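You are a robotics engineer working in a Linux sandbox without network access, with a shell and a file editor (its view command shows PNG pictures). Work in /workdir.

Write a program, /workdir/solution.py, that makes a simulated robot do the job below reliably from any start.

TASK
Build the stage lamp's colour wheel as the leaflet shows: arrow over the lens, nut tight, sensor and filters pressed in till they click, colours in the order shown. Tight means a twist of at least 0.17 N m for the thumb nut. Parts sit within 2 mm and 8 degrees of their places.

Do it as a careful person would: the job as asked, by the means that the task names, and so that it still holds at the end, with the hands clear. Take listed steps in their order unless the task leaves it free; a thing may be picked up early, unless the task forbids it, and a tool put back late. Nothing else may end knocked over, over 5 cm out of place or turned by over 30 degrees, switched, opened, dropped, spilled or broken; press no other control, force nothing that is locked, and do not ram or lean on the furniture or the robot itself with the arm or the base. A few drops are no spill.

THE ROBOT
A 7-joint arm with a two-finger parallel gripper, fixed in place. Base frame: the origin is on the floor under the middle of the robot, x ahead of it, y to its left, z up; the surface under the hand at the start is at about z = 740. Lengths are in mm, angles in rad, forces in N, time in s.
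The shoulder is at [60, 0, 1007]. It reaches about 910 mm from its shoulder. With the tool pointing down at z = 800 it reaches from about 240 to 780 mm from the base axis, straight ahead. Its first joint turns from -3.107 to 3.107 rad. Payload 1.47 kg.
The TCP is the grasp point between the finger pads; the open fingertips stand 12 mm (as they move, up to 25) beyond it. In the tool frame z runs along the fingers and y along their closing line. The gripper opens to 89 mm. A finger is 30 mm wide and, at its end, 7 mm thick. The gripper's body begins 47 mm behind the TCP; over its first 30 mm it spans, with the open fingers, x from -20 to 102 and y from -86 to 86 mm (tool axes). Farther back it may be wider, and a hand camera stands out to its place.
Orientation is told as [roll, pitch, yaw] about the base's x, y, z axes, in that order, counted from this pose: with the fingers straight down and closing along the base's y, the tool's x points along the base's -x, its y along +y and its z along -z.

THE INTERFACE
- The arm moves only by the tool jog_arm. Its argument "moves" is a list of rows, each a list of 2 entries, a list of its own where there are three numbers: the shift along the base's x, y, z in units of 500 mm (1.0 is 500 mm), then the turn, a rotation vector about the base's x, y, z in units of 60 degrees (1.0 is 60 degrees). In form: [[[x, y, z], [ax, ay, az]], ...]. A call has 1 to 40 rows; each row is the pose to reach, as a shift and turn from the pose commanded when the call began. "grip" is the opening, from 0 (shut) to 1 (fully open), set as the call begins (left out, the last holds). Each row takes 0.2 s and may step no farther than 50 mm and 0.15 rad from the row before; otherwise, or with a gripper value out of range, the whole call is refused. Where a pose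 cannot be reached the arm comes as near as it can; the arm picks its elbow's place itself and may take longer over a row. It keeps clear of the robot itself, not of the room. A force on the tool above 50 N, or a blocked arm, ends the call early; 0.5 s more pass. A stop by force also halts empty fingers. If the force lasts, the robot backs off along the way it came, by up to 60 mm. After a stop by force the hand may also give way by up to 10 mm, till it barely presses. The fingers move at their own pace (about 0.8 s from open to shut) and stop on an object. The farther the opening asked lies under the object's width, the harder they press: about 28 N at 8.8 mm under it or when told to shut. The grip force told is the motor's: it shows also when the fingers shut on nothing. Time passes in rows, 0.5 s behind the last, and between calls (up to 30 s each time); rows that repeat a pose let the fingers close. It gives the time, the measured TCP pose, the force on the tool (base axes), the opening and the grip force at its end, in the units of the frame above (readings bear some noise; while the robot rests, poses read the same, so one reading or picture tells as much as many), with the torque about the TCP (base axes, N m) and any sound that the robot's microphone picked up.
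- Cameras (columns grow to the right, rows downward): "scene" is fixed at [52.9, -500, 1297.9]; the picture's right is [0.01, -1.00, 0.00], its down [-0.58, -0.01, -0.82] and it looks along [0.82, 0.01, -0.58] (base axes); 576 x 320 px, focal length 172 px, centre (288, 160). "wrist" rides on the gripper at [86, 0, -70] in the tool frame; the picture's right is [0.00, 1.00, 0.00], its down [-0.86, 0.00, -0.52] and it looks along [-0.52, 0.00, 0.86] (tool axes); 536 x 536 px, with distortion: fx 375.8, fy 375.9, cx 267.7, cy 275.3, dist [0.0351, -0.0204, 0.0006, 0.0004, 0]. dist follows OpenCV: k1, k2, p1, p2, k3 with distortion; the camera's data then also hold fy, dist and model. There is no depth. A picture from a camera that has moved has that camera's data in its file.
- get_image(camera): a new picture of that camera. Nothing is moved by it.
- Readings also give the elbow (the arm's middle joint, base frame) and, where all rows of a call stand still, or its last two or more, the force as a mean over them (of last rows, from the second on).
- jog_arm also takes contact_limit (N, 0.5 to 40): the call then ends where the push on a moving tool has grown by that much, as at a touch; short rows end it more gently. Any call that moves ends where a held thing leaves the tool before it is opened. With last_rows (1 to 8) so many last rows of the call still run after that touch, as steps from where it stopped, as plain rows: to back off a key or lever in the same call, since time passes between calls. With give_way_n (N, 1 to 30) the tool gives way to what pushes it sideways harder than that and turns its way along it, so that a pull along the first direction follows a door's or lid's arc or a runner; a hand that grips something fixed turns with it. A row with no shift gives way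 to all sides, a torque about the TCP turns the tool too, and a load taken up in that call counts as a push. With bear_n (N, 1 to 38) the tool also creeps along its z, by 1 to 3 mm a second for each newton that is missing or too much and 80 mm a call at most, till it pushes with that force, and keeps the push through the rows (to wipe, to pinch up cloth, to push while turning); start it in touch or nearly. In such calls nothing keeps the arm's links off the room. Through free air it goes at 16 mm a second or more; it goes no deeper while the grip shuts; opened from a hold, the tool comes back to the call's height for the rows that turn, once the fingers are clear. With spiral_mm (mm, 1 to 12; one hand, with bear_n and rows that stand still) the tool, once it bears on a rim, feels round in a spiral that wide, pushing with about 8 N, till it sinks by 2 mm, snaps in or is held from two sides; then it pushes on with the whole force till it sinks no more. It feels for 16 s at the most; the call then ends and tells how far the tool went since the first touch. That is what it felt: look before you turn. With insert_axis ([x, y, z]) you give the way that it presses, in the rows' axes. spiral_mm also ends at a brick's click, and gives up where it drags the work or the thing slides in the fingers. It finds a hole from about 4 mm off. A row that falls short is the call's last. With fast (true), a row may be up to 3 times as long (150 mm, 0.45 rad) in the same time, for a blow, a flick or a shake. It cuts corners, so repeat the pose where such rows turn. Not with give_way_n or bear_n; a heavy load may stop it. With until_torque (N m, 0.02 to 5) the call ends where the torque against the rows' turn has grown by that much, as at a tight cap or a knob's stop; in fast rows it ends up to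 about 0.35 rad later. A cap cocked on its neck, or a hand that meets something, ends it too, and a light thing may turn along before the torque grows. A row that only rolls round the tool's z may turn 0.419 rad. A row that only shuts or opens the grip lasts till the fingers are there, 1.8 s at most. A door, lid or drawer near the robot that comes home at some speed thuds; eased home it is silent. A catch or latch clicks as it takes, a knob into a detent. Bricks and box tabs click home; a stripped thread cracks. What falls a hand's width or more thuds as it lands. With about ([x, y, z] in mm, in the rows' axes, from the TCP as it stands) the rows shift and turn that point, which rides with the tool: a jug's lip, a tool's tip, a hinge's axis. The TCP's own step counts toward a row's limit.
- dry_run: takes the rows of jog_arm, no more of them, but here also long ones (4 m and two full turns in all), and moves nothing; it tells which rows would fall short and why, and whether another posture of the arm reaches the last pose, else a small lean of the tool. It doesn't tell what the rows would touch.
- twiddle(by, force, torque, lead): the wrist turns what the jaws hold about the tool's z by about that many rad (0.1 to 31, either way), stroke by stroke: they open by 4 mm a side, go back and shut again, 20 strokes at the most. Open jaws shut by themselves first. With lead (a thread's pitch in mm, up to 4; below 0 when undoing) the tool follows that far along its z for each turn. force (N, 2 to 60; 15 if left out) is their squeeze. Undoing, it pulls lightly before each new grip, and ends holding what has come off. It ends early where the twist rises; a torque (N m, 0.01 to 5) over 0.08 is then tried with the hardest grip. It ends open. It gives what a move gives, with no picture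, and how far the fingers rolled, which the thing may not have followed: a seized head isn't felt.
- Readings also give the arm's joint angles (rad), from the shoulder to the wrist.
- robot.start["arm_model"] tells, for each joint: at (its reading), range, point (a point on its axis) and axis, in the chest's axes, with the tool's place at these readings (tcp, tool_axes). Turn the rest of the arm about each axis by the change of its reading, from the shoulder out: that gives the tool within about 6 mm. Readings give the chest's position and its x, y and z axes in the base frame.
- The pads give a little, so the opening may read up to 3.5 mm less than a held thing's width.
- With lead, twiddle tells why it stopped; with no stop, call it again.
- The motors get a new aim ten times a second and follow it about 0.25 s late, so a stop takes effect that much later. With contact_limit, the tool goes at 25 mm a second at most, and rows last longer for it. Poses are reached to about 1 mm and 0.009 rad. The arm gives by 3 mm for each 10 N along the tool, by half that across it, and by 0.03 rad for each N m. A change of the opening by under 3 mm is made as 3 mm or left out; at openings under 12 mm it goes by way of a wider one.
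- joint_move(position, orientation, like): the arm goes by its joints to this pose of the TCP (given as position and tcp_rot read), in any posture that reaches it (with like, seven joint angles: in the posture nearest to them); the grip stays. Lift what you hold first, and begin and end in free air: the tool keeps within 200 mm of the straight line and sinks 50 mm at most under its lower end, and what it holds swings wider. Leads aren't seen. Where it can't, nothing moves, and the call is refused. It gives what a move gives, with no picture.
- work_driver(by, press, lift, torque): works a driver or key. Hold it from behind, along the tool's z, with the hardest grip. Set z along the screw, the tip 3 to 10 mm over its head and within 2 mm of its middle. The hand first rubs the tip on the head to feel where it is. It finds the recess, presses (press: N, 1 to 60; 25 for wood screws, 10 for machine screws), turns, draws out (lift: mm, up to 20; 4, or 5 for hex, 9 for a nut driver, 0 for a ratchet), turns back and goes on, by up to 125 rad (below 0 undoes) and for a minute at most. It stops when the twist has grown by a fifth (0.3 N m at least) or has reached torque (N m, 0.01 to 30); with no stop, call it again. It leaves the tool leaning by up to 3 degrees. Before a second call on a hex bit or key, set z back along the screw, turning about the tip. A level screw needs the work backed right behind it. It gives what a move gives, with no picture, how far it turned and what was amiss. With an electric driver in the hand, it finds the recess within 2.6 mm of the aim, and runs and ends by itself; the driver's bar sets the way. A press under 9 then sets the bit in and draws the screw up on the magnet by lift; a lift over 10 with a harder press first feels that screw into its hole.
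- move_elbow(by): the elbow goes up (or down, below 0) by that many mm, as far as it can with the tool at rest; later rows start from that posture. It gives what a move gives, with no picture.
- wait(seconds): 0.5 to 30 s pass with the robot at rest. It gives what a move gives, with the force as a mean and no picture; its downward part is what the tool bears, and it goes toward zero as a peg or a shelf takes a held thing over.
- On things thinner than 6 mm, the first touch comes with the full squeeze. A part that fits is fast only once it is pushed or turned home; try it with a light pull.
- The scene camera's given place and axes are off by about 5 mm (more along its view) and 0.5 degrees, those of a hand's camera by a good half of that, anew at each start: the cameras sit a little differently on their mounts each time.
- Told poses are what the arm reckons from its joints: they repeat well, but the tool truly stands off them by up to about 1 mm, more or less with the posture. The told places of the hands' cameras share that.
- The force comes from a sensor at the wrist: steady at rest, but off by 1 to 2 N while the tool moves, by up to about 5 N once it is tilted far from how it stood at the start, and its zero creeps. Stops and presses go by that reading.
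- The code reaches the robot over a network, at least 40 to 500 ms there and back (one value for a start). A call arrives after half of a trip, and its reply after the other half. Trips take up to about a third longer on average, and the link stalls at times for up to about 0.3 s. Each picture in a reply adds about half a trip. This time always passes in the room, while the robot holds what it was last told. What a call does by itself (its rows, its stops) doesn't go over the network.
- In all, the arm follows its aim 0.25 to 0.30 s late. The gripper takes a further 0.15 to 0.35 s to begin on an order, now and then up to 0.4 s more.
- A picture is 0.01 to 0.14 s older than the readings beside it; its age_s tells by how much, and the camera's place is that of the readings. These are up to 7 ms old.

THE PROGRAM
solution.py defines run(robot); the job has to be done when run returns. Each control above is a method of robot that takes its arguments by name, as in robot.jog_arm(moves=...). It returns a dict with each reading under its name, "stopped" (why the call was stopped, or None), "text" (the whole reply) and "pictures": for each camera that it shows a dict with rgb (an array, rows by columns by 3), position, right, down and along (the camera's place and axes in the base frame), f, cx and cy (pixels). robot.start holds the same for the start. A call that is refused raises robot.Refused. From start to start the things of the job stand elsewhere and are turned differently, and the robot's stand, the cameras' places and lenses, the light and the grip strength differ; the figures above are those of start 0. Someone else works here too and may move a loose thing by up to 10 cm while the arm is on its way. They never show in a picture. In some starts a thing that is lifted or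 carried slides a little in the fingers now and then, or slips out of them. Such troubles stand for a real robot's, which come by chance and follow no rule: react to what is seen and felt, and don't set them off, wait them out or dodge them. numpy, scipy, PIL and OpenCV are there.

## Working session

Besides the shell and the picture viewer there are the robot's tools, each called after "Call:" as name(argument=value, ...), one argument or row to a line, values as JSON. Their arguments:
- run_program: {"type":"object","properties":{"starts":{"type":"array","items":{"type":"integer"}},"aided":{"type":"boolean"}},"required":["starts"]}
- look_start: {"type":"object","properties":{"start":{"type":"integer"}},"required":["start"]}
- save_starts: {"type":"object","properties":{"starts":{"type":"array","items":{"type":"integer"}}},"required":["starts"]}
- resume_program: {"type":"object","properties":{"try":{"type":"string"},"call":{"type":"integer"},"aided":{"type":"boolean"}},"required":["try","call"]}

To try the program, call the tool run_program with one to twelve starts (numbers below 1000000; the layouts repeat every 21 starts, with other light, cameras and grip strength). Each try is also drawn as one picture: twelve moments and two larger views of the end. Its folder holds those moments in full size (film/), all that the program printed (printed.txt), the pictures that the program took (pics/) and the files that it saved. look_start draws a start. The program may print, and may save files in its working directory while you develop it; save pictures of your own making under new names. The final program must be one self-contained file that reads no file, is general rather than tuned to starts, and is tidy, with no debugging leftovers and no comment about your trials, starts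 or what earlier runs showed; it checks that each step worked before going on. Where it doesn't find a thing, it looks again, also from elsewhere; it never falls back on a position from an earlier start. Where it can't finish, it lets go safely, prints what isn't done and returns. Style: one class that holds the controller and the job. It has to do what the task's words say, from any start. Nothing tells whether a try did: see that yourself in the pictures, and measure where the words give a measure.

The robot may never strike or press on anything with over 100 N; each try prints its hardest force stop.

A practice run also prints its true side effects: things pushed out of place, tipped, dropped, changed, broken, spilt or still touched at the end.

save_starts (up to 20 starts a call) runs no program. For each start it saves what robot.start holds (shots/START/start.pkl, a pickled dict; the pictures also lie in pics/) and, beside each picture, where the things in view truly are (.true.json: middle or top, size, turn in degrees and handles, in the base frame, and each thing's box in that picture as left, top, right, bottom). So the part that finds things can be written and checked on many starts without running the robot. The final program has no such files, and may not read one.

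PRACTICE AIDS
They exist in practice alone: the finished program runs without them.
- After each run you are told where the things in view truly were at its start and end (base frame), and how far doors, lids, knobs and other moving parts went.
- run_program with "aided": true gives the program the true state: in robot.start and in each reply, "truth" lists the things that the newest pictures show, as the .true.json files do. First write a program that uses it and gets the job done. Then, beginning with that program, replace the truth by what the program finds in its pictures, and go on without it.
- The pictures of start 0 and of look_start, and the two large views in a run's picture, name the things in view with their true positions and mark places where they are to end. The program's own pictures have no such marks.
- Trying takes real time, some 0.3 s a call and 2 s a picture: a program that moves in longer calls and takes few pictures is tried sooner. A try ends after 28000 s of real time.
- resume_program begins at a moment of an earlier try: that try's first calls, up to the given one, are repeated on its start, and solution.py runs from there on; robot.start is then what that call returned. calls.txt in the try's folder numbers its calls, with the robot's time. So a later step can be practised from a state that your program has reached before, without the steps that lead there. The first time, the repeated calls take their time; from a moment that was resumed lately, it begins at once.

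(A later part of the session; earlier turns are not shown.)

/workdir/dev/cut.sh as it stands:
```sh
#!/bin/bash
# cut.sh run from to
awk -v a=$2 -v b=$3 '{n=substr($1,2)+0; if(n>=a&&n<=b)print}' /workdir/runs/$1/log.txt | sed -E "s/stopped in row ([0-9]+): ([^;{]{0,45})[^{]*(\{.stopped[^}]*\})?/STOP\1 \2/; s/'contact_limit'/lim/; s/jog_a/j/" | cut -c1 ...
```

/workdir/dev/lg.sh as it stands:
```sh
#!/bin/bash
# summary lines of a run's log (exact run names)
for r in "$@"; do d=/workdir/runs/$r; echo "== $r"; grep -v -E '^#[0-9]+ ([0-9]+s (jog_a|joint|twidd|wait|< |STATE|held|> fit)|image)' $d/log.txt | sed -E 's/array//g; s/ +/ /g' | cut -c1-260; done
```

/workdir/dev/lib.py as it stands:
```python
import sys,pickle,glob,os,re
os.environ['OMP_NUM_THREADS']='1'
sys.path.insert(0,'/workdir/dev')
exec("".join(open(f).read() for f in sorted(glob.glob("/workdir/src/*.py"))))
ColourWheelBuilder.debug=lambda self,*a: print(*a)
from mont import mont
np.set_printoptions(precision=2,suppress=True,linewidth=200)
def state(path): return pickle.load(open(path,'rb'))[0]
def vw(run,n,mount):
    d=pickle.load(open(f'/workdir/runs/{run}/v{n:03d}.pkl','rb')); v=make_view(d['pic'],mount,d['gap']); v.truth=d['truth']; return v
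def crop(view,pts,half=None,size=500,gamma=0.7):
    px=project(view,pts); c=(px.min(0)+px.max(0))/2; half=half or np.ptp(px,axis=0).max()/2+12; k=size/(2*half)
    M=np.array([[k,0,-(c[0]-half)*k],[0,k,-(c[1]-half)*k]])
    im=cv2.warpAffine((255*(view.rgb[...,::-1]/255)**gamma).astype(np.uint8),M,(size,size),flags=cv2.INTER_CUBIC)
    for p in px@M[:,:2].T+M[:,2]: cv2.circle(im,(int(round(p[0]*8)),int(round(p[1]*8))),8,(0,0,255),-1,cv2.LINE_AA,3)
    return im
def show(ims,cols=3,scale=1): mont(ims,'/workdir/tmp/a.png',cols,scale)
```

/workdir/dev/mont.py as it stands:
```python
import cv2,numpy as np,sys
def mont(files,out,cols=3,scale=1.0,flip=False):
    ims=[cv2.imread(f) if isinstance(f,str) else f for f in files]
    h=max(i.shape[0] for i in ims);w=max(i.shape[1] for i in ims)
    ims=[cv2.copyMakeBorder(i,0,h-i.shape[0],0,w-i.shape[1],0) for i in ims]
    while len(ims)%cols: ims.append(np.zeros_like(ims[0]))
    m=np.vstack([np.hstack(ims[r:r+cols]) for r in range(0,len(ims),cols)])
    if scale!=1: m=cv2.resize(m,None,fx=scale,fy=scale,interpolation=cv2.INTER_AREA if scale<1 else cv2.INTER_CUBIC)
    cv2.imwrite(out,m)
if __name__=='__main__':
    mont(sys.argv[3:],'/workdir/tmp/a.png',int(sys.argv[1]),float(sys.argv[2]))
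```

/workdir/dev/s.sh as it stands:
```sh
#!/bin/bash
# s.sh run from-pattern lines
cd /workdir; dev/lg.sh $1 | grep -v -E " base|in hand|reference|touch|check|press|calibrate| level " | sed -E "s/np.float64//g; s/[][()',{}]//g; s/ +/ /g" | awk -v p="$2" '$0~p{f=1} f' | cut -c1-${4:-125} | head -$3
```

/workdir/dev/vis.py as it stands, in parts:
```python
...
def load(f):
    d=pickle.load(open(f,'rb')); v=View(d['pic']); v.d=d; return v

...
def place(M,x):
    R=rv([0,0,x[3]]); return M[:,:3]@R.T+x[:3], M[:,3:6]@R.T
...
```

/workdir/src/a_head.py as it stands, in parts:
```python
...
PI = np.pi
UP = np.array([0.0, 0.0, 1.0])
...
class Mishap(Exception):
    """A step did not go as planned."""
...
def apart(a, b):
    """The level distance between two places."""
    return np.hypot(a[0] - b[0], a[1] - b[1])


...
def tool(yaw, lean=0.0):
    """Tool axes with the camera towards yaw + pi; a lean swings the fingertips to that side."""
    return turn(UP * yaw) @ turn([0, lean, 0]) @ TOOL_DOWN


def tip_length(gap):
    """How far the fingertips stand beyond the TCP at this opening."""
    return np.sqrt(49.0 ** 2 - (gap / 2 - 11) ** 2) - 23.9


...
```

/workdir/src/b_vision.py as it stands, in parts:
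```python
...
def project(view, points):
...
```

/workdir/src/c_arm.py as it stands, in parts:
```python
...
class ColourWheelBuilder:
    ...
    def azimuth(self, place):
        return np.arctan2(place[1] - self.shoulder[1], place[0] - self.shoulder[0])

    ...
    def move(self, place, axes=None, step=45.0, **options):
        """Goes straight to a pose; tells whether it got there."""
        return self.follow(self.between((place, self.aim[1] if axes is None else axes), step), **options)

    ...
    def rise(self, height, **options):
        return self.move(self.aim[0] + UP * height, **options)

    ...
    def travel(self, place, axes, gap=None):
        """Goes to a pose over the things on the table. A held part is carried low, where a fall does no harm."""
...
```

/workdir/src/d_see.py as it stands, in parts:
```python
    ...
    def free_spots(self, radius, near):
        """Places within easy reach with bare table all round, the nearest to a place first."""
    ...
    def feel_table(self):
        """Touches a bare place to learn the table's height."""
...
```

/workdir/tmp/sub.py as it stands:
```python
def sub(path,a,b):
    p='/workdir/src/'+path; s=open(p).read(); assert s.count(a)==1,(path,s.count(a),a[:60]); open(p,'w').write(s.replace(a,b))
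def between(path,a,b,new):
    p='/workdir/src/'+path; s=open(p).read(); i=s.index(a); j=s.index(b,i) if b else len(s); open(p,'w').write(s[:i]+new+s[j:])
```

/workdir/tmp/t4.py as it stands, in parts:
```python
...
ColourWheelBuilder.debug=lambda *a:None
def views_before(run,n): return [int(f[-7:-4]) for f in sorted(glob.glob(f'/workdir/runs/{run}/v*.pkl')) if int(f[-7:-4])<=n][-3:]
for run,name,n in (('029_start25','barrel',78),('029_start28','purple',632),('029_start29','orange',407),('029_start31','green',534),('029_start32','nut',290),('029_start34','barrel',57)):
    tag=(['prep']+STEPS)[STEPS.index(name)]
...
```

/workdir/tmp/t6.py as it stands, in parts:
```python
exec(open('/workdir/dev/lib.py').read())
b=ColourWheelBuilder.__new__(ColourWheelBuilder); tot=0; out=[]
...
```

Call:
run_program(
  starts=[34,42,51,35,36,37,38,39,40,53],
  aided=true,
)

```text
start 34: the program ran to its end; ended at 862 s after 486 calls; force stops 0; side effects: none; picture: runs/036_start34/film.png
truly, at the start (base frame, mm): motor plate middle [480.0, 192.0, 786.0], turned -1.0 degrees; wheel disc middle [743.0, 506.0, 749.0], turned -98.0 degrees; clamp collar middle [688.0, 7.0, 744.0], turned 88.0 degrees; wheel sensor middle [628.0, -17.0, 747.0], turned 151.0 degrees; red filter middle [625.0, -73.0, 747.0], turned 173.0 degrees; orange filter middle [463.0, 509.0, 747.0], turned 24.0 degrees; yellow filter middle [701.0, -242.0, 747.0], turned -66.0 degrees; green filter middle [629.0, 345.0, 747.0], turned -86.0 degrees; teal filter middle [577.0, 478.0, 747.0], turned -84.0 degrees; blue filter middle [668.0, 80.0, 747.0], turned 16.0 degrees; purple filter middle [623.0, -195.0, 747.0], turned 127.0 degrees; pink filter middle [458.0, 44.0, 747.0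], turned -79.0 degrees
truly, at the end (base frame, mm): motor plate middle [480.0, 192.0, 786.0], turned -1.0 degrees; lens barrel middle [468.0, 235.0, 764.0], turned 15.0 degrees; wheel disc middle [467.0, 182.0, 804.0], turned -1.0 degrees; clamp collar middle [468.0, 183.0, 817.0], turned 112.0 degrees; wheel sensor middle [559.0, 181.0, 776.0], turned -1.0 degrees; thumb nut middle [467.0, 182.0, 829.0], turned -1.0 degrees; red filter middle [501.0, 222.0, 802.0], turned 142.0 degrees; orange filter middle [518.0, 191.0, 802.0], turned 74.0 degrees; yellow filter middle [512.0, 156.0, 802.0], turned 11.0 degrees; green filter middle [484.0, 133.0, 802.0], turned -91.0 degrees; teal filter middle [449.0, 134.0, 802.0], turned -143.0 degrees; blue filter middle [422.0, 157.0, 802.0], turned -55.0 degrees; purple filter middle [416.0, 192.0, 802.0], turned -133.0 degrees; pink filter middle [434.0, 222.0, 802.0], turned -51.0 degrees; leaflet middle [862.0, 120.0, 873.0], turned -90.0 degrees
Trouble: the fingers missed the barrel.
Trouble: the yellow sits askew in the fingers.
The colour wheel is built.

start 42: the program ran to its end; ended at 777 s after 451 calls; force stops 0; side effects: none; picture: runs/036_start42/film.png
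truly, at the start (base frame, mm): motor plate middle [600.0, 182.0, 786.0], turned -179.0 degrees; lens barrel middle [772.0, 163.0, 755.0], turned 72.0 degrees; wheel disc middle [740.0, 519.0, 749.0], turned -4.0 degrees; clamp collar middle [650.0, 48.0, 744.0], turned 165.0 degrees; wheel sensor middle [473.0, 42.0, 747.0], turned 113.0 degrees; thumb nut middle [528.0, 543.0, 747.0], turned -38.0 degrees; red filter middle [732.0, 13.0, 747.0], turned 169.0 degrees; orange filter middle [612.0, 321.0, 747.0], turned -62.0 degrees; yellow filter middle [629.0, -212.0, 747.0], turned -154.0 degrees; green filter middle [481.0, 323.0, 747.0], turned -147.0 degrees; teal filter middle [750.0, 270.0, 747.0], turned -68.0 degrees; blue filter middle [530.0, 21.0, 747.0], turned 33.0 degrees; purple filter middle [561.0, -56.0, 747.0], turned -173.0 degrees; pink filter middle [568.0, 424.0, 747.0], turned 7.0 degrees
truly, at the end (base frame, mm): motor plate middle [600.0, 182.0, 786.0], turned -179.0 degrees; lens barrel middle [615.0, 141.0, 764.0], turned 154.0 degrees; wheel disc middle [614.0, 192.0, 804.0], turned -179.0 degrees; clamp collar middle [613.0, 192.0, 817.0], turned -176.0 degrees; wheel sensor middle [522.0, 191.0, 776.0], turned -178.0 degrees; thumb nut middle [614.0, 193.0, 829.0], turned -85.0 degrees; red filter middle [581.0, 152.0, 802.0], turned 130.0 degrees; orange filter middle [563.0, 182.0, 802.0], turned -1.0 degrees; yellow filter middle [568.0, 217.0, 802.0], turned -73.0 degrees; green filter middle [595.0, 241.0, 802.0], turned -165.0 degrees; teal filter middle [630.0, 241.0, 802.0], turned -107.0 degrees; blue filter middle [658.0, 219.0, 802.0], turned -26.0 degrees; purple filter middle [665.0, 184.0, 802.0], turned -83.0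 degrees; pink filter middle [648.0, 153.0, 802.0], turned 8.0 degrees; leaflet middle [914.0, 115.0, 873.0], turned -91.0 degrees
The colour wheel is built.

start 51: the program ran to its end; ended at 801 s after 441 calls; force stops 0; side effects: none; picture: runs/036_start51/film.png
truly, at the start (base frame, mm): motor plate middle [413.0, 7.0, 786.0], turned 87.0 degrees; lens barrel middle [744.0, -260.0, 755.0], turned -148.0 degrees; wheel disc middle [693.0, 418.0, 749.0], turned 81.0 degrees; clamp collar middle [601.0, -18.0, 744.0], turned -5.0 degrees; wheel sensor middle [570.0, -177.0, 747.0], turned 95.0 degrees; thumb nut middle [597.0, 42.0, 747.0], turned 89.0 degrees; red filter middle [564.0, -71.0, 747.0], turned 16.0 degrees; orange filter middle [607.0, 173.0, 747.0], turned -26.0 degrees; yellow filter middle [644.0, 79.0, 747.0], turned -167.0 degrees; green filter middle [490.0, 321.0, 747.0], turned 105.0 degrees; teal filter middle [712.0, 186.0, 747.0], turned 29.0 degrees; blue filter middle [532.0, 73.0, 747.0], turned -68.0 degrees; purple filter middle [707.0, 101.0, 747.0], turned 68.0 degrees; pink filter middle [565.0, 384.0, 747.0], turned -74.0 degrees
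truly, at the end (base frame, mm): motor plate middle [413.0, 7.0, 786.0], turned 87.0 degrees; lens barrel middle [371.0, -4.0, 764.0], turned -132.0 degrees; wheel disc middle [423.0, -6.0, 804.0], turned 87.0 degrees; clamp collar middle [423.0, -5.0, 817.0], turned 4.0 degrees; wheel sensor middle [427.0, 85.0, 776.0], turned 87.0 degrees; thumb nut middle [422.0, -7.0, 829.0], turned 75.0 degrees; red filter middle [385.0, 29.0, 802.0], turned 75.0 degrees; orange filter middle [416.0, 45.0, 802.0], turned -39.0 degrees; yellow filter middle [451.0, 37.0, 802.0], turned 151.0 degrees; green filter middle [473.0, 9.0, 802.0], turned -7.0 degrees; teal filter middle [471.0, -27.0, 802.0], turned 76.0 degrees; blue filter middle [446.0, -53.0, 802.0], turned -51.0 degrees; purple filter middle [411.0, -57.0, 802.0], turned 44.0 degrees; pink filter middle [381.0, -38.0, 802.0], turned -167.0 degrees
The colour wheel is built.

start 35: the program ran to its end; ended at 822 s after 438 calls; force stops 0; side effects: none; picture: runs/036_start35/film.png
truly, at the start (base frame, mm): motor plate middle [410.0, 126.0, 786.0], turned -154.0 degrees; lens barrel middle [646.0, 84.0, 755.0], turned 133.0 degrees; wheel disc middle [724.0, 460.0, 749.0], turned -91.0 degrees; clamp collar middle [635.0, -210.0, 744.0], turned -9.0 degrees; wheel sensor middle [723.0, -148.0, 747.0], turned 93.0 degrees; thumb nut middle [408.0, 373.0, 747.0], turned 3.0 degrees; red filter middle [592.0, -43.0, 747.0], turned 79.0 degrees; orange filter middle [615.0, 323.0, 747.0], turned -170.0 degrees; yellow filter middle [668.0, 254.0, 747.0], turned -8.0 degrees; green filter middle [505.0, 378.0, 747.0], turned 167.0 degrees; teal filter middle [381.0, 488.0, 747.0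], turned 15.0 degrees; blue filter middle [503.0, -188.0, 747.0], turned 106.0 degrees; purple filter middle [566.0, 160.0, 747.0], turned -97.0 degrees; pink filter middle [574.0, 232.0, 747.0], turned 133.0 degrees; leaflet middle [861.0, 120.0, 873.0], turned -92.0 degrees
truly, at the end (base frame, mm): motor plate middle [410.0, 126.0, 786.0], turned -154.0 degrees; lens barrel middle [441.0, 94.0, 764.0], turned 59.0 degrees; wheel disc middle [419.0, 141.0, 804.0], turned -153.0 degrees; clamp collar middle [419.0, 142.0, 817.0], turned 32.0 degrees; wheel sensor middle [336.0, 100.0, 776.0], turned -154.0 degrees; thumb nut middle [418.0, 141.0, 829.0], turned -41.0 degrees; red filter middle [407.0, 91.0, 802.0], turned 64.0 degrees; orange filter middle [377.0, 110.0, 802.0], turned 107.0 degrees; yellow filter middle [367.0, 144.0, 802.0], turned 58.0 degrees; green filter middle [381.0, 177.0, 802.0], turned 173.0 degrees; teal filter middle [413.0, 193.0, 802.0], turned -39.0 degrees; blue filter middle [447.0, 185.0, 802.0], turned 91.0 degrees; purple filter middle [468.0, 156.0, 802.0], turned -10.0 degrees; pink filter middle [466.0, 121.0, 802.0], turned 178.0 degrees
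Trouble: the fingers missed the blue.
The colour wheel is built.

start 36: the program ran to its end; ended at 772 s after 466 calls; force stops 0; side effects: none; picture: runs/036_start36/film.png
truly, at the start (base frame, mm): motor plate middle [545.0, 237.0, 786.0], turned -90.0 degrees; lens barrel middle [484.0, 20.0, 755.0], turned -130.0 degrees; wheel disc middle [722.0, 558.0, 749.0], turned -84.0 degrees; clamp collar middle [590.0, 63.0, 744.0], turned 100.0 degrees; wheel sensor middle [661.0, 30.0, 747.0], turned -100.0 degrees; thumb nut middle [450.0, 439.0, 747.0], turned -7.0 degrees; red filter middle [381.0, 339.0, 747.0], turned 73.0 degrees; orange filter middle [601.0, 466.0, 747.0], turned 131.0 degrees; yellow filter middle [674.0, 155.0, 747.0], turned 97.0 degrees; green filter middle [723.0, 320.0, 747.0], turned 66.0 degrees; teal filter middle [386.0, 221.0, 747.0], turned -82.0 degrees; blue filter middle [588.0, -78.0, 747.0], turned 97.0 degrees; purple filter middle [373.0, 269.0, 747.0], turned 95.0 degrees; pink filter middle [544.0, 395.0, 747.0], turned -171.0 degrees
truly, at the end (base frame, mm): motor plate middle [545.0, 237.0, 786.0], turned -90.0 degrees; lens barrel middle [587.0, 250.0, 764.0], turned -129.0 degrees; wheel disc middle [535.0, 251.0, 804.0], turned -90.0 degrees; clamp collar middle [535.0, 251.0, 817.0], turned 118.0 degrees; wheel sensor middle [535.0, 158.0, 776.0], turned -90.0 degrees; thumb nut middle [535.0, 250.0, 829.0], turned -44.0 degrees; red filter middle [575.0, 217.0, 802.0], turned 73.0 degrees; orange filter middle [544.0, 199.0, 802.0], turned 101.0 degrees; yellow filter middle [509.0, 206.0, 802.0], turned 57.0 degrees; green filter middle [486.0, 233.0, 802.0], turned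 146.0 degrees; teal filter middle [486.0, 268.0, 802.0], turned -41.0 degrees; blue filter middle [509.0, 296.0, 802.0], turned 137.0 degrees; purple filter middle [544.0, 302.0, 802.0], turned 14.0 degrees; pink filter middle [575.0, 284.0, 802.0], turned 98.0 degrees; leaflet middle [859.0, 210.0, 873.0], turned -90.0 degrees
Trouble: the fingers missed the barrel.
The colour wheel is built.

start 37: the program ran to its end; ended at 617 s after 280 calls; force stops 0; side effects: none; picture: runs/036_start37/film.png
truly, at the start (base frame, mm): motor plate middle [596.0, 203.0, 786.0], turned -94.0 degrees; lens barrel middle [501.0, -19.0, 755.0], turned -173.0 degrees; wheel disc middle [747.0, 480.0, 749.0], turned 75.0 degrees; clamp collar middle [455.0, 84.0, 744.0], turned -5.0 degrees; wheel sensor middle [574.0, 70.0, 747.0], turned -172.0 degrees; thumb nut middle [433.0, 458.0, 747.0], turned 108.0 degrees; red filter middle [712.0, 162.0, 747.0], turned 93.0 degrees; orange filter middle [722.0, 248.0, 747.0], turned -15.0 degrees; yellow filter middle [599.0, 348.0, 747.0], turned 79.0 degrees; green filter middle [508.0, 412.0, 747.0], turned 172.0 degrees; teal filter middle [592.0, 400.0, 747.0], turned 98.0 degrees; blue filter middle [563.0, -28.0, 747.0], turned -73.0 degrees; purple filter middle [664.0, 60.0, 747.0], turned 21.0 degrees; pink filter middle [512.0, 571.0, 747.0], turned -32.0 degrees
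truly, at the end (base frame, mm): motor plate middle [563.0, 225.0, 786.0], turned -95.0 degrees; lens barrel middle [385.0, 394.0, 755.0], turned 98.0 degrees; wheel disc middle [747.0, 480.0, 749.0], turned 75.0 degrees; clamp collar middle [455.0, 84.0, 744.0], turned -5.0 degrees; wheel sensor middle [574.0, 70.0, 747.0], turned -172.0 degrees; thumb nut middle [433.0, 458.0, 747.0], turned 108.0 degrees; green filter middle [502.0, 424.0, 747.0], turned 170.0 degrees; blue filter middle [563.0, -28.0, 747.0], turned -73.0 degrees; purple filter middle [664.0, 60.0, 747.0], turned 21.0 degrees
Trouble: the fingers missed the barrel.
Trouble: the fingers missed the barrel.
Trouble: the fingers missed the barrel.
Trouble: the fingers missed the barrel.
Trouble: the fingers missed the barrel.
Trouble: the fingers missed the barrel.
Trouble: the fingers missed the barrel.
Trouble: the barrel sits askew in the fingers.
Trouble: the fingers missed the barrel.
Not done: barrel, sensor, disc, collar, nut, green, yellow, orange, red, pink, purple, blue, teal

start 38: the program ran to its end; ended at 813 s after 449 calls; force stops 0; side effects: none; picture: runs/036_start38/film.png
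truly, at the start (base frame, mm): motor plate middle [537.0, 88.0, 786.0], turned 23.0 degrees; lens barrel middle [714.0, -203.0, 755.0], turned -140.0 degrees; wheel disc middle [710.0, 363.0, 749.0], turned -80.0 degrees; clamp collar middle [401.0, -64.0, 744.0], turned -77.0 degrees; wheel sensor middle [576.0, 348.0, 747.0], turned 131.0 degrees; red filter middle [573.0, -94.0, 747.0], turned 5.0 degrees; blue filter middle [703.0, -62.0, 747.0], turned -65.0 degrees; purple filter middle [524.0, -134.0, 747.0], turned 7.0 degrees
truly, at the end (base frame, mm): motor plate middle [538.0, 87.0, 786.0], turned 23.0 degrees; lens barrel middle [509.0, 121.0, 764.0], turned 173.0 degrees; wheel disc middle [530.0, 73.0, 804.0], turned 23.0 degrees; clamp collar middle [530.0, 73.0, 817.0], turned -58.0 degrees; wheel sensor middle [614.0, 109.0, 776.0], turned 23.0 degrees; thumb nut middle [529.0, 73.0, 829.0], turned 124.0 degrees; red filter middle [545.0, 122.0, 802.0], turned -2.0 degrees; orange filter middle [573.0, 101.0, 802.0], turned 106.0 degrees; yellow filter middle [581.0, 66.0, 802.0], turned 85.0 degrees; green filter middle [565.0, 34.0, 802.0], turned 123.0 degrees; teal filter middle [532.0, 21.0, 802.0], turned 10.0 degrees; blue filter middle [498.0, 31.0, 802.0], turned -91.0 degrees; purple filter middle [479.0, 61.0, 802.0], turned -51.0 degrees; pink filter middle [483.0, 96.0, 802.0], turned -3.0 degrees
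The colour wheel is built.

start 39: the program ran to its end; ended at 836 s after 486 calls; force stops 0; side effects: none; picture: runs/036_start39/film.png
truly, at the start (base frame, mm): motor plate middle [595.0, 187.0, 786.0], turned -90.0 degrees; lens barrel middle [512.0, -59.0, 755.0], turned -66.0 degrees; wheel disc middle [584.0, 503.0, 749.0], turned -22.0 degrees; clamp collar middle [599.0, 18.0, 744.0], turned 91.0 degrees; wheel sensor middle [395.0, 97.0, 747.0], turned 87.0 degrees; red filter middle [478.0, -189.0, 747.0], turned -58.0 degrees; orange filter middle [400.0, 219.0, 747.0], turned -135.0 degrees; purple filter middle [667.0, -27.0, 747.0], turned 103.0 degrees; pink filter middle [538.0, 23.0, 747.0], turned -21.0 degrees
truly, at the end (base frame, mm): motor plate middle [595.0, 187.0, 786.0], turned -90.0 degrees; lens barrel middle [638.0, 201.0, 764.0], turned -56.0 degrees; wheel disc middle [585.0, 201.0, 804.0], turned -90.0 degrees; clamp collar middle [585.0, 201.0, 817.0], turned 111.0 degrees; wheel sensor middle [585.0, 109.0, 776.0], turned -90.0 degrees; thumb nut middle [585.0, 201.0, 829.0], turned -58.0 degrees; red filter middle [625.0, 168.0, 802.0], turned 7.0 degrees; orange filter middle [594.0, 150.0, 802.0], turned -154.0 degrees; yellow filter middle [559.0, 156.0, 802.0], turned -173.0 degrees; green filter middle [536.0, 183.0, 802.0], turned -20.0 degrees; teal filter middle [536.0, 219.0, 802.0], turned 154.0 degrees; blue filter middle [559.0, 246.0, 802.0], turned 169.0 degrees; purple filter middle [594.0, 252.0, 802.0], turned 94.0 degrees; pink filter middle [625.0, 234.0, 802.0], turned -64.0 degrees; leaflet middle [909.0, 160.0, 873.0], turned -90.0 degrees
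Trouble: the green slipped out of the fingers.
Trouble: the fingers missed the green.
The colour wheel is built.

start 40: the program ran to its end; ended at 902 s after 530 calls; force stops 0; side effects: none; picture: runs/036_start40/film.png
truly, at the start (base frame, mm): motor plate middle [653.0, -5.0, 786.0], turned 18.0 degrees; lens barrel middle [757.0, -164.0, 755.0], turned -12.0 degrees; wheel disc middle [651.0, 435.0, 749.0], turned -12.0 degrees; clamp collar middle [449.0, -82.0, 744.0], turned -63.0 degrees; wheel sensor middle [589.0, -292.0, 747.0], turned -175.0 degrees; thumb nut middle [653.0, 130.0, 747.0], turned 86.0 degrees; red filter middle [663.0, -202.0, 747.0], turned -123.0 degrees; orange filter middle [562.0, 251.0, 747.0], turned 147.0 degrees; yellow filter middle [532.0, -140.0, 747.0], turned 14.0 degrees; green filter middle [678.0, 206.0, 747.0], turned -154.0 degrees; teal filter middle [632.0, 314.0, 747.0], turned -138.0 degrees; blue filter middle [666.0, -378.0, 747.0], turned 130.0 degrees; purple filter middle [492.0, -222.0, 747.0], turned -44.0 degrees; pink filter middle [488.0, 254.0, 747.0], turned -180.0 degrees
truly, at the end (base frame, mm): motor plate middle [653.0, -5.0, 786.0], turned 18.0 degrees; lens barrel middle [628.0, 30.0, 764.0], turned -75.0 degrees; wheel disc middle [644.0, -18.0, 804.0], turned 18.0 degrees; clamp collar middle [645.0, -19.0, 817.0], turned -107.0 degrees; wheel sensor middle [731.0, 10.0, 776.0], turned 18.0 degrees; thumb nut middle [644.0, -18.0, 829.0], turned 61.0 degrees; red filter middle [663.0, 30.0, 802.0], turned -127.0 degrees; orange filter middle [690.0, 6.0, 802.0], turned 55.0 degrees; yellow filter middle [695.0, -29.0, 802.0], turned 112.0 degrees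; green filter middle [676.0, -59.0, 802.0], turned -136.0 degrees; teal filter middle [642.0, -70.0, 802.0], turned -170.0 degrees; blue filter middle [609.0, -57.0, 802.0], turned 121.0 degrees; purple filter middle [593.0, -26.0, 802.0], turned -95.0 degrees; pink filter middle [600.0, 9.0, 802.0], turned -152.0 degrees; leaflet middle [917.0, 29.0, 873.0], turned -90.0 degrees
Trouble: the fingers missed the collar.
Trouble: the fingers missed the collar.
The colour wheel is built.

start 53: the program ran to its end; ended at 903 s after 498 calls; force stops 0; side effects: none; picture: runs/036_start53/film.png
truly, at the start (base frame, mm): motor plate middle [553.0, 82.0, 786.0], turned 7.0 degrees; lens barrel middle [788.0, 6.0, 755.0], turned -8.0 degrees; wheel disc middle [652.0, 404.0, 749.0], turned 53.0 degrees; clamp collar middle [730.0, -206.0, 744.0], turned 59.0 degrees; wheel sensor middle [692.0, -131.0, 747.0], turned 124.0 degrees; thumb nut middle [760.0, 182.0, 747.0], turned -155.0 degrees; red filter middle [434.0, -153.0, 747.0], turned -83.0 degrees; orange filter middle [719.0, 232.0, 747.0], turned -79.0 degrees; yellow filter middle [823.0, 189.0, 747.0], turned 109.0 degrees; green filter middle [722.0, -29.0, 747.0], turned -3.0 degrees; teal filter middle [572.0, 261.0, 747.0], turned 42.0 degrees; blue filter middle [794.0, -123.0, 747.0], turned 128.0 degrees; purple filter middle [581.0, -82.0, 747.0], turned 12.0 degrees; pink filter middle [787.0, 291.0, 747.0], turned -132.0 degrees
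truly, at the end (base frame, mm): motor plate middle [553.0, 82.0, 786.0], turned 7.0 degrees; lens barrel middle [535.0, 122.0, 764.0], turned 89.0 degrees; wheel disc middle [541.0, 71.0, 804.0], turned 8.0 degrees; clamp collar middle [541.0, 71.0, 817.0], turned 87.0 degrees; wheel sensor middle [632.0, 81.0, 776.0], turned 7.0 degrees; thumb nut middle [541.0, 70.0, 829.0], turned -174.0 degrees; red filter middle [569.0, 115.0, 802.0], turned -96.0 degrees; orange filter middle [590.0, 86.0, 802.0], turned -174.0 degrees; yellow filter middle [589.0, 51.0, 802.0], turned 168.0 degrees; green filter middle [565.0, 25.0, 802.0], turned 25.0 degrees; teal filter middle [529.0, 20.0, 802.0], turned 0.0 degrees; blue filter middle [499.0, 39.0, 802.0], turned 83.0 degrees; purple filter middle [489.0, 73.0, 802.0], turned 109.0 degrees; pink filter middle [502.0, 106.0, 802.0], turned -105.0 degrees
Trouble: the blue sits askew in the fingers.
The colour wheel is built.
```

```bash
cd /workdir && dev/s.sh 036_start37 "#" 48 140; grep -n -E "calibrate" runs/036_start37/log.txt | cut -c1-200; dev/cut.sh 036_start37 26 34 170
```

```text
#28 69s locate barrel 1.0 500.84 -19.35 748.76 -0. upright 0.68 500.62 -19.41 748.76 -0. inverted
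#30 70s locate barrel 0.99 500.76 -19.44 748.76 -0. upright 0.68 500.54 -19.5 748.76 -0. inverted
#34 77s MISHAP the fingers missed the barrel
#36 80s > search barrel
#43 87s examined barrel 0.98 495.97 -19.78 748.76 0. upright 0.67 496.09 -19.78 748.76 0. inverted
#46 98s locate barrel 0.88 501.41 -20. 748.76 -0. upright 0.78 501.39 -19.94 748.76 -0. inverted
#49 104s MISHAP the fingers missed the barrel
#54 114s > search barrel
#61 121s examined barrel 0.94 495.83 -19.54 748.76 0. upright 0.64 495.93 -19.37 748.76 -0. inverted
#64 133s locate barrel 1.02 501.89 -20.01 748.76 -0. upright 0.67 501.9 -20.22 748.76 0. inverted
#66 135s locate barrel 1.02 501.71 -19.97 748.76 -0. upright 0.68 501.72 -20.18 748.76 -0. inverted
#69 140s MISHAP the fingers missed the barrel
#74 150s > search barrel
#81 158s examined barrel 0.96 502.1 -18.67 748.76 -0. upright 0.63 502.15 -18.5 748.76 -0. inverted 0.25 589.63 213.37 757.76 -0. inverted
#85 173s locate barrel 0.9 508.04 -18.59 748.76 -0. upright 0.79 508.05 -18.59 748.76 -0. inverted
#89 179s MISHAP the fingers missed the barrel
#94 190s > search barrel
#101 197s examined barrel 0.89 503.85 -19.99 748.76 -0. upright 0.67 503.9 -19.75 748.76 -0. inverted
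#104 208s locate barrel 1.06 509.51 -20.5 748.76 -0. upright 0.68 509.32 -20.73 748.76 -0. inverted
#108 214s MISHAP the fingers missed the barrel
#113 223s > search barrel
#120 230s examined barrel 0.92 503.42 -18.93 748.76 -0. upright 0.68 503.5 -18.68 748.76 -0. inverted 0.32 594.53 219.73 748.76 -0. upright
#123 240s locate barrel 0.93 508.97 -19.36 748.76 -0. upright 0.72 508.89 -19.33 748.76 -0. inverted
#126 245s MISHAP the fingers missed the barrel
#131 254s > search barrel
#138 261s examined barrel 1.0 506.19 -17.41 748.76 -0. upright 0.7 506.29 -17.17 748.76 -0. inverted
#142 274s locate barrel 0.94 512.26 -17.9 748.76 -0. upright 0.71 512.29 -18. 748.76 -0. inverted
#144 275s locate barrel 0.93 512.11 -17.87 748.76 -0. upright 0.7 512.16 -17.98 748.76 -0. inverted
#148 281s MISHAP the fingers missed the barrel
#153 293s > search barrel
#160 300s examined barrel 0.89 507.16 -17.57 748.76 -0. upright 0.68 507.22 -17.33 748.76 -0. inverted
#163 312s locate barrel 0.88 512.76 -17.82 748.76 -0. upright 0.8 512.77 -17.8 748.76 -0. inverted
#171 323s MISHAP the barrel sits askew in the fingers
#171 323s > set_down
#177 332s > search barrel
#184 340s examined barrel 0.62 510.75 402.38 757.72 0.44 0.59 0.46 lying 0.61 513.87 390.98 752.07 0.44 -0.07 0.01 lying 0.58 507.61 393.17 
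#200 408s examined barrel 0.84 513.67 393.57 748.76 3.56 lying 0.81 513.2 393.39 748.76 0.41 lying 0.68 513.7 396.34 748.76 5.11 lying
#206 429s examined barrel 0.68 739.08 474.07 748.76 6.17 lying 0.68 738.22 476.91 748.76 1.36 lying 0.55 745.31 485.67 760.21 5.94 0.81 -0.2
#233 513s examined barrel 0.83 512.84 393.19 748.76 0.43 lying 0.71 516.94 389.98 748.76 5.22 lying 0.71 516.74 388.68 748.76 2. lying
#239 536s examined barrel 0.59 738.4 476.19 748.76 0.08 lying 0.52 739.61 471.1 748.76 3.68 lying 0.51 737.51 473.54 748.76 0. inverted
#239 536s > tip_up barrel
#242 557s locate barrel 0.87 518.39 397.24 748.76 3.56 lying 0.8 518.25 397.17 748.76 6.7 lying
#245 563s > set_down
#250 572s set down -0.55 0.85 -0.1 
#252 574s > tip_up barrel
#255 580s locate barrel 0.8 433.42 363.68 748.76 3.89 lying 0.78 432.65 362.94 748.76 0.75 lying
#255 580s > tip_up barrel
#257 582s locate barrel 0.73 433.84 364.11 748.76 3.9 lying 0.69 433.58 363.89 748.76 7.04 lying
26:#25 55s calibrate [554.55 239.15 748.76   4.63   2.34   3.29  -9.76   1.43   3.     1.81] [0.95 0.89 0.84 0.95]
#26 68s j14 {'grip': 0.57} p[494.2, -18.9, 867.8] r[-0.005, -0.002, -3.14] F[-0.2, -0.2, -0.2] gap 50.9/0.0 q[ 0.3  0.  -0.3  2.3  0.   0.8 -0.1]   
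#27 69s j1  p[494.9, -19.1, 862.2] r[-0.004, -0.002, 3.14] F[-0.2, -0.3, -0.2] gap 50.9/0.1 q[ 0.3  0.  -0.3  2.3  0.   0.8 -0.1]   
#28 image
#28 69s locate barrel [(1.0, array([500.84, -19.35, 748.76,  -0.  ]), 'upright'), (0.68, array([500.62, -19.41, 748.76,  -0.  ]), 'inverted')]
#29 70s j1 {'grip': 0.57} p[500.6, -20.2, 862.1] r[-0.004, -0.004, 3.14] F[0.0, -0.3, -0.2] gap 50.9/0.0 q[ 0.3  0.1 -0.3  2.3  0.   0.8 -0.1]   
#30 image
#30 70s locate barrel [(0.99, array([500.76, -19.44, 748.76,  -0.  ]), 'upright'), (0.68, array([500.54, -19.5 , 748.76,  -0.  ]), 'inverted')]
#31 72s j2  p[500.9, -20.6, 809.7] r[0.0, 0.0, 3.139] F[0.3, -0.3, 0.1] gap 50.9/0.1 q[ 0.3  0.2 -0.3  2.3  0.1  0.6 -0.1]   
#32 73s j1  p[500.3, -18.8, 809.5] r[0.0, 0.0, 3.139] F[-0.1, -0.2, -0.3] gap 50.9/0.0 q[ 0.3  0.2 -0.3  2.3  0.1  0.6 -0.1]   
#33 75s j5 {lim: 5} p[500.7, -19.3, 792.5] r[0.0, 0.0, 3.139] F[0.0, -0.4, -0.5] gap 50.9/0.1 q[ 0.3  0.2 -0.3  2.3  0.1  0.6 -0.1]   
#34 77s j1 {'grip': 0.27} p[501.8, -18.9, 794.5] r[-0.005, 0.002, 3.14] F[-0.4, 0.4, 5.0] gap 24.5/0.0 q[ 0.3  0.2 -0.3  2.3  0.1  0.6 -0.1]   
#34 77s MISHAP the fingers missed the barrel
```

View /workdir/runs/036_start37/film.png

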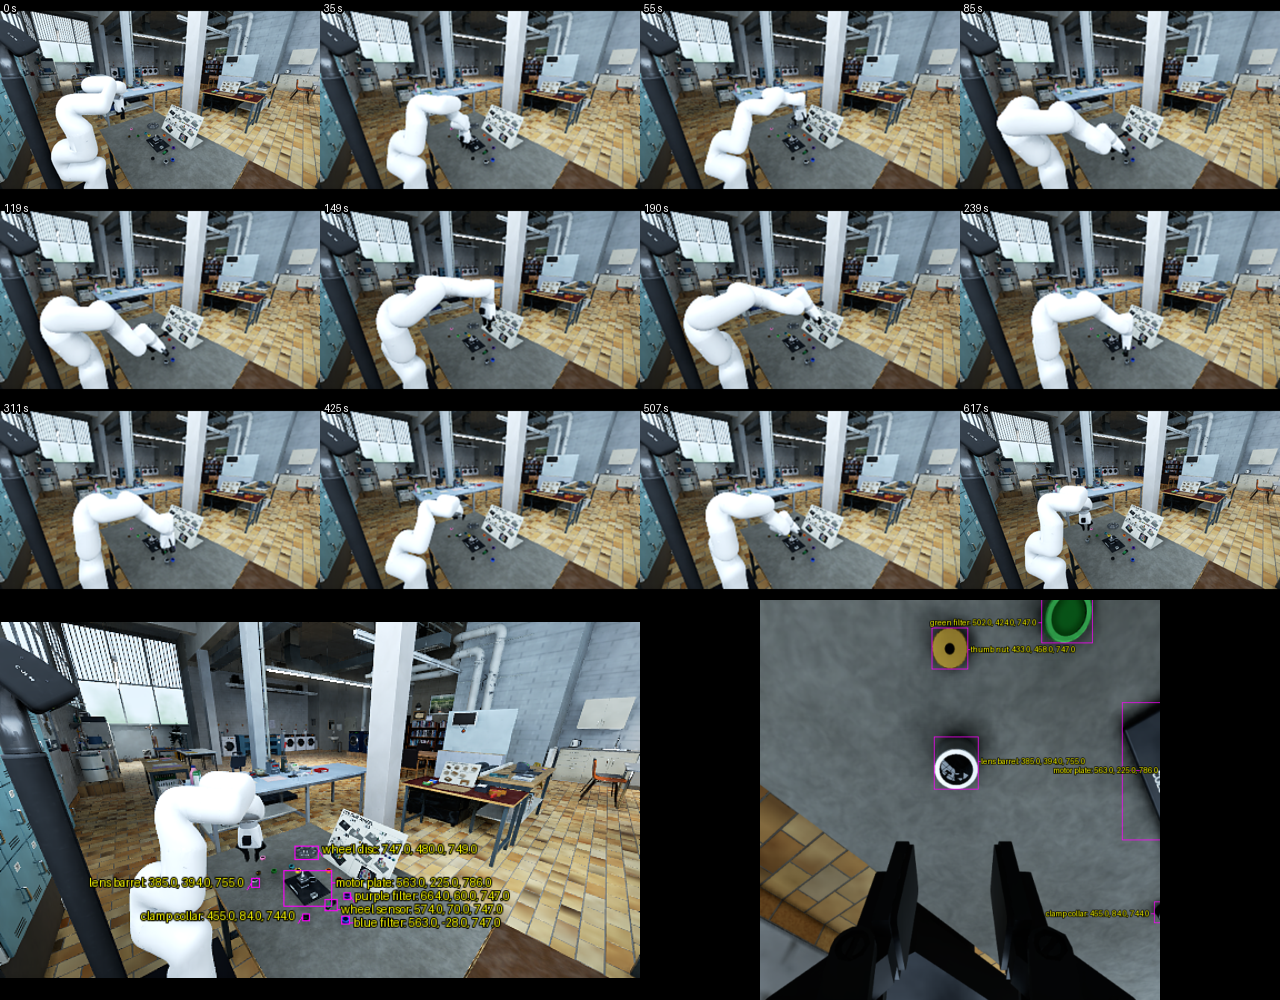

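```bash
cd /workdir && python3 - <<'E'
exec(open('/workdir/tmp/sub.py').read())
between('d_see.py','    def feel_table','    def prepare','''    def feel_table(self):
        """Touches bare places, well apart, until two agree on the table's height and none is lower."""
        spots, heights = [], []
        for spot in self.free_spots(45, self.poses["plate"]):
            if len(spots) == 5 or any(apart(spot, other) < 130 for other in spots):
                continue
            spots.append(spot)
            self.travel(spot + UP * 65, tool(self.azimuth(spot) + PI), gap=30)
            if not self.move(spot + UP * 10, step=2, contact_limit=2):
                heights.append(self.place[2] - tip_length(self.gap))
            self.rise(25)
            self.debug("table", spot, heights)
            lowest = [height for height in heights if height < min(heights) + 2]
            if len(lowest) > 1:
                self.table = lowest[0]
                for pose in self.poses.values():
                    pose[2] = self.table
                return
        raise Mishap("the table's height is not felt")

''')
E
for r in 40 34 53 39; do echo "== $r"; dev/lg.sh 036_start$r | grep -B3 -A3 MISHAP | grep -v -E " level | base " | sed -E "s/np.float64//g; s/[][()',{}]//g; s/ +/ /g" | cut -c1-120; done; dev/s.sh 036_start42 disc 9 110; grep -h calibrate runs/03[46]*/log.txt | cut -d' ' -f4- | cut -c1-100
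```

```text
== 40
#137 230s touch disc 0.14 -0.49 -0.3 
#141 235s check disc 0.17 -0.25 0. 0. 0.81 disc
#144 239s locate collar 0.96 447.88 -82.29 739.66 -0. upright
#147 243s MISHAP the fingers missed the collar
#149 245s > search collar
#156 251s examined collar 0.84 501. -83.89 741.32 0. 0.04 -0.05 inverted 0.83 500.94 -84.52 739.66 -0. upright 0.57 500.
--
#198 326s locate collar 1.06 471.44 -133.92 739.66 9.13 lying 0.98 471.28 -133.87 739.66 5.99 lying
#198 326s > tip_up collar
#201 328s locate collar 1.06 471.34 -133.72 739.66 9.13 lying 0.99 471.17 -133.66 739.66 5.98 lying
#204 333s MISHAP the fingers missed the collar
#209 340s > search collar
#216 347s examined collar 0.96 475.25 -136.95 739.66 2.54 lying 0.94 475.18 -136.96 739.66 5.67 lying 0.59 494. -207.48 
== 34
== 036_start34
#45 99s calibrate 467.31 182.68 740.29 -0.01 -1.21 -0.26 0.46 1.74 -4.3 -2.93 0.92 0.83 0.83 0.91
#48 131s locate barrel 0.99 348.47 8.86 740.29 -0. upright 0.67 348.29 8.79 740.29 -0. inverted
#51 135s MISHAP the fingers missed the barrel
#53 137s > search barrel
#60 143s examined barrel 1.0 368.84 -46.65 740.29 0. upright 0.7 368.68 -46.7 740.29 -0. inverted 0.54 374.3 -44.81 740.
--
#249 554s locate yellow 0.9 701.25 -241.4 740.29 -0. upright 0.53 700.28 -240.74 740.29 -0. inverted
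#253 558s reference 0.31 -0.09 -0.94 -0. 0.07 -0. 0.83
#256 564s SLID 0. -0.02 -1.59 0. 0. -0. 0.53 0.8 True
#256 564s MISHAP the yellow sits askew in the fingers
#256 564s > set_down
#259 570s set down 1.02 0.56 -1.71
#263 575s > search yellow
== 53
#415 788s locate blue 1.0 670.78 -59.26 739.88 0.08 upright 0.65 669.41 -59.25 739.88 0.08 inverted
#420 793s reference -0.19 -0.01 -0.76 0. 0.08 0. 0.87
#423 798s SLID 0.01 -0.01 -3.2 -0. 0. -0. 0.49 0.86 True
#423 798s MISHAP the blue sits askew in the fingers
#423 798s > set_down
#426 805s set down 1.21 0.37 0.1 
#430 810s > search blue
== 39
#184 432s check nut -0.43 -0.77 0. 0. 0.99 nut
#187 436s locate green 1.02 726.66 54.25 739.46 0. upright 0.46 726.69 55.68 739.46 -0. inverted
#191 440s reference 0.36 -0.08 -0.49 -0. 0.02 0. 0.88
#193 443s MISHAP the green slipped out of the fingers
#195 445s > search green
#202 453s examined green 1.0 708.53 65.51 739.46 0. upright 0.58 708.51 66.79 739.46 4.62 lying 0.52 708.39 63.44 739.46
#205 464s locate green 1.05 709.06 65.77 739.46 0. upright 0.49 707.76 65.29 739.46 0. inverted
#209 469s MISHAP the fingers missed the green
#214 477s > search green
#221 483s examined green 0.88 633.7 21.87 739.46 0. upright 0.61 632.76 21.54 739.46 0. inverted 0.57 587.73 106.24 748.
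#117 193s > bring_near disc
#121 205s locate disc 0.82 739.07 516.95 740.29 6.21 upright
#124 209s > set_down
#129 219s set down 1.38 0.38 -0. 
#133 224s locate disc 0.99 452.55 460.98 740.29 0.17 upright
#154 258s locate collar 1.04 649.94 47.04 740.29 -0. upright
#168 273s centre 1.4 0.15 -0. 0. 0.93
#170 274s centre -0.51 -0.58 -0. 0. 0.91
#177 282s locate nut 1.06 528.13 542.14 740.29 0. upright
[467.25 182.8  740.28  -0.01  -1.3   -0.36   0.57   1.72  -4.03  -1.19] [0.94 0.87 0.85 0.89]
[613.92 191.65 740.09   3.16   0.05   3.85   0.89   1.66  -0.07  -0.82] [0.9  0.98 0.87 0.9 ]
[620.02  16.28 739.77   4.88  -0.97   2.25  -4.24  -3.05   2.05  -2.22] [0.92 0.95 0.9  0.96]
[574.28  99.5  740.     4.61  -3.58   3.05  -0.02  -3.47  -1.59  -1.91] [0.93 0.96 0.89 0.96]
[382.88  68.4  740.26   5.35   1.61  -0.39   1.49  -1.63   1.43   0.54] [0.91 0.93 0.86 0.9 ]
[465.68 171.04 739.27   1.12   0.52   2.62   0.45  -4.17   0.1    0.8 ] [0.95 0.93 0.9  0.91]
[408.86 196.57 739.66   4.63   2.12  -2.4    2.95  -0.42   1.91  -4.51] [0.91 0.97 0.86 0.92]
[535.43 199.77 740.66   4.71   3.63   1.32   4.37  -2.11   0.84   1.83] [0.91 0.95 0.84 0.97]
[527.08 292.31 739.88   3.36  -0.52   6.14  -0.98  -4.41  -0.11  -1.88] [0.93 0.97 0.85 0.93]
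[421.99  -6.73 740.06   1.52  -2.29   0.9    3.95  -2.09  -2.34   5.2 ] [0.91 0.92 0.93 0.94]
[552.46 203.36 739.78   2.83  -0.39  -0.55   2.2   -2.8   -0.28   1.44] [0.91 0.99 0.87 0.89]
[589.85 156.57 739.16   1.46   1.36   5.01   2.77  -1.68  -0.06   0.31] [0.88 0.89 0.87 0.9 ]
[467.31 182.68 740.29  -0.01  -1.21  -0.26   0.46   1.74  -4.3   -2.93] [0.92 0.83 0.83 0.91]
[418.64 141.06 740.16   3.59  -0.81  -1.43   5.58   0.88  -1.74   4.06] [0.9  0.96 0.84 0.9 ]
[535.62 249.85 739.68   4.71  -0.69  -1.02  -0.93   0.16  -1.01  -0.64] [0.9  0.94 0.85 0.95]
[554.55 239.15 748.76   4.63   2.34   3.29  -9.76   1.43   3.     1.81] [0.95 0.89 0.84 0.95]
[529.3   73.41 739.87   0.4    1.1    1.59  -1.53   0.26   2.77   1.99] [0.92 0.9  0.89 0.91]
[584.32 200.4  739.46   4.71   0.63  -1.6    2.18   4.51  -1.92   4.21] [0.86 0.95 0.85 0.94]
[643.18 -18.55 739.66   0.31  -0.92   2.25  -1.94   1.57  -1.33  -0.44] [0.93 0.92 0.88 0.97]
[613.94 191.61 740.29   3.16   0.02   3.61   0.65   1.01   0.11  -1.2 ] [0.9  0.97 0.86 0.91]
[422.05  -6.81 740.16   1.52  -2.25   1.01   4.    -1.43  -2.78   4.18] [0.89 0.92 0.93 0.91]
[540.94  69.97 739.88   0.12  -0.27   1.26  -2.98  -0.1   -0.66   1.23] [0.94 0.88 0.84 0.91]
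```

```bash
cd /workdir && cat > tmp/t9.py <<'E'
exec(open('/workdir/dev/lib.py').read())
ims=[]
for run in ('036_start40','029_start31'):
    c={}
    for f in sorted(glob.glob(f'/workdir/runs/{run}/v*.pkl')):
        n=int(f[-7:-4]); d=pickle.load(open(f,'rb')); T=[x for x in d['truth'] or [] if 'collar' in x['name']]
        if not T: continue
        v=vw(run,n,np.zeros(6)); ctr=np.array(T[0]['centre']); px=project(v,ctr)
        if not (60<px[0]<470 and 60<px[1]<470): continue
        dist=np.linalg.norm(v.place-ctr); key=(round(T[0]['tilt']/90)*90,ctr[2]>790)
        c.setdefault(key,[]).append((dist,v,ctr,n))
    print(run,{k:[e[3] for e in v][:12] for k,v in c.items()})
    for k,l in c.items():
        l.sort(key=lambda e:e[0])
        for _,v,ctr,n in (l[0],l[min(len(l)-1,2)]):
            im=crop(v,np.array([ctr+[14,14,8],ctr-[14,14,8],ctr+[-14,14,0],ctr+[14,-14,0]]),size=300); cv2.putText(im,f'{run[4:]}:{n} tilt {k[0]}',(3,14),0,0.5,(0,255,255)); ims.append(im)
show(ims,4)
E
python3 tmp/t9.py; dev/s.sh 036_start40 "search collar" 40 130 | grep -v "^#[3-9]"
```

```text
036_start40 {(0, np.False_): [2, 4, 19, 39, 90, 141, 144, 152, 154, 156, 159, 173], (90, np.False_): [186, 198, 201, 212, 214, 216, 219, 232], (180, np.False_): [250], (180, np.True_): [253, 259, 261, 265, 275, 290, 301, 319, 329, 346, 356, 374]}
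029_start31 {(0, np.False_): [6, 8, 18, 21, 73, 113, 123, 128, 130, 136, 146, 188], (180, np.False_): [198, 206, 208, 213, 215, 222, 224, 230, 235, 237, 252, 254], (90, np.False_): [320, 322, 335, 427, 439], (180, np.True_): [357], (0, np.True_): [460, 467, 469, 473, 496, 512, 524, 532, 534, 544, 546, 556]}
#149 245s > search collar
#156 251s examined collar 0.84 501. -83.89 741.32 0. 0.04 -0.05 inverted 0.83 500.94 -84.52 739.66 -0. upright 0.57 500.83 -73.73 
#156 251s > tip_up collar
#156 251s > bring_near collar
#159 269s locate collar 1.02 502.18 -84.57 741.32 2.95 0.04 -0.05 inverted
#163 274s > set_down
#168 281s set down 0.97 -0.27 2.12
#170 284s > tip_up collar
#173 287s locate collar 0.98 509.2 -59.46 739.66 3.01 inverted
#177 293s > set_down
#181 303s set down -0.18 -0.14 1.48
#183 305s > tip_up collar
#186 308s locate collar 1.06 450.41 -137.99 739.66 2.79 lying 1.0 450.17 -137.91 739.66 5.93 lying
#189 313s > set_down
#193 319s set down 0.04 -0.06 -0.1 
#195 321s > tip_up collar
#198 326s locate collar 1.06 471.44 -133.92 739.66 9.13 lying 0.98 471.28 -133.87 739.66 5.99 lying
#198 326s > tip_up collar
#201 328s locate collar 1.06 471.34 -133.72 739.66 9.13 lying 0.99 471.17 -133.66 739.66 5.98 lying
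#204 333s MISHAP the fingers missed the collar
#209 340s > search collar
#216 347s examined collar 0.96 475.25 -136.95 739.66 2.54 lying 0.94 475.18 -136.96 739.66 5.67 lying 0.59 494. -207.48 739.66 4.3
#216 347s > tip_up collar
#216 347s > bring_near collar
#219 360s locate collar 1.04 476.52 -136.75 739.66 8.82 lying 0.99 476.33 -136.62 739.66 5.67 lying
#223 366s > set_down
#227 372s set down -0.46 0.35 -0. 
#229 374s > tip_up collar
#232 378s locate collar 1.03 468.07 -138.96 739.66 2.83 lying 0.98 467.92 -138.93 739.66 5.97 lying
#235 382s > set_down
#240 391s set down -0.67 -0.32 2.47
#245 397s locate collar 0.98 468.26 -139.67 739.66 -0.33 upright
#259 415s centre -0.61 1.31 -0. 0. 0.9
#261 416s centre 0.12 0.17 -0. 0. 0.88
#268 423s locate nut 1.07 652.56 129.67 739.66 -0. upright 0.48 650.24 129.18 739.66 -0. inverted
#293 600s locate green 1.07 677.79 204.92 739.66 0. upright 0.55 676.6 204.41 739.66 -0. inverted
```

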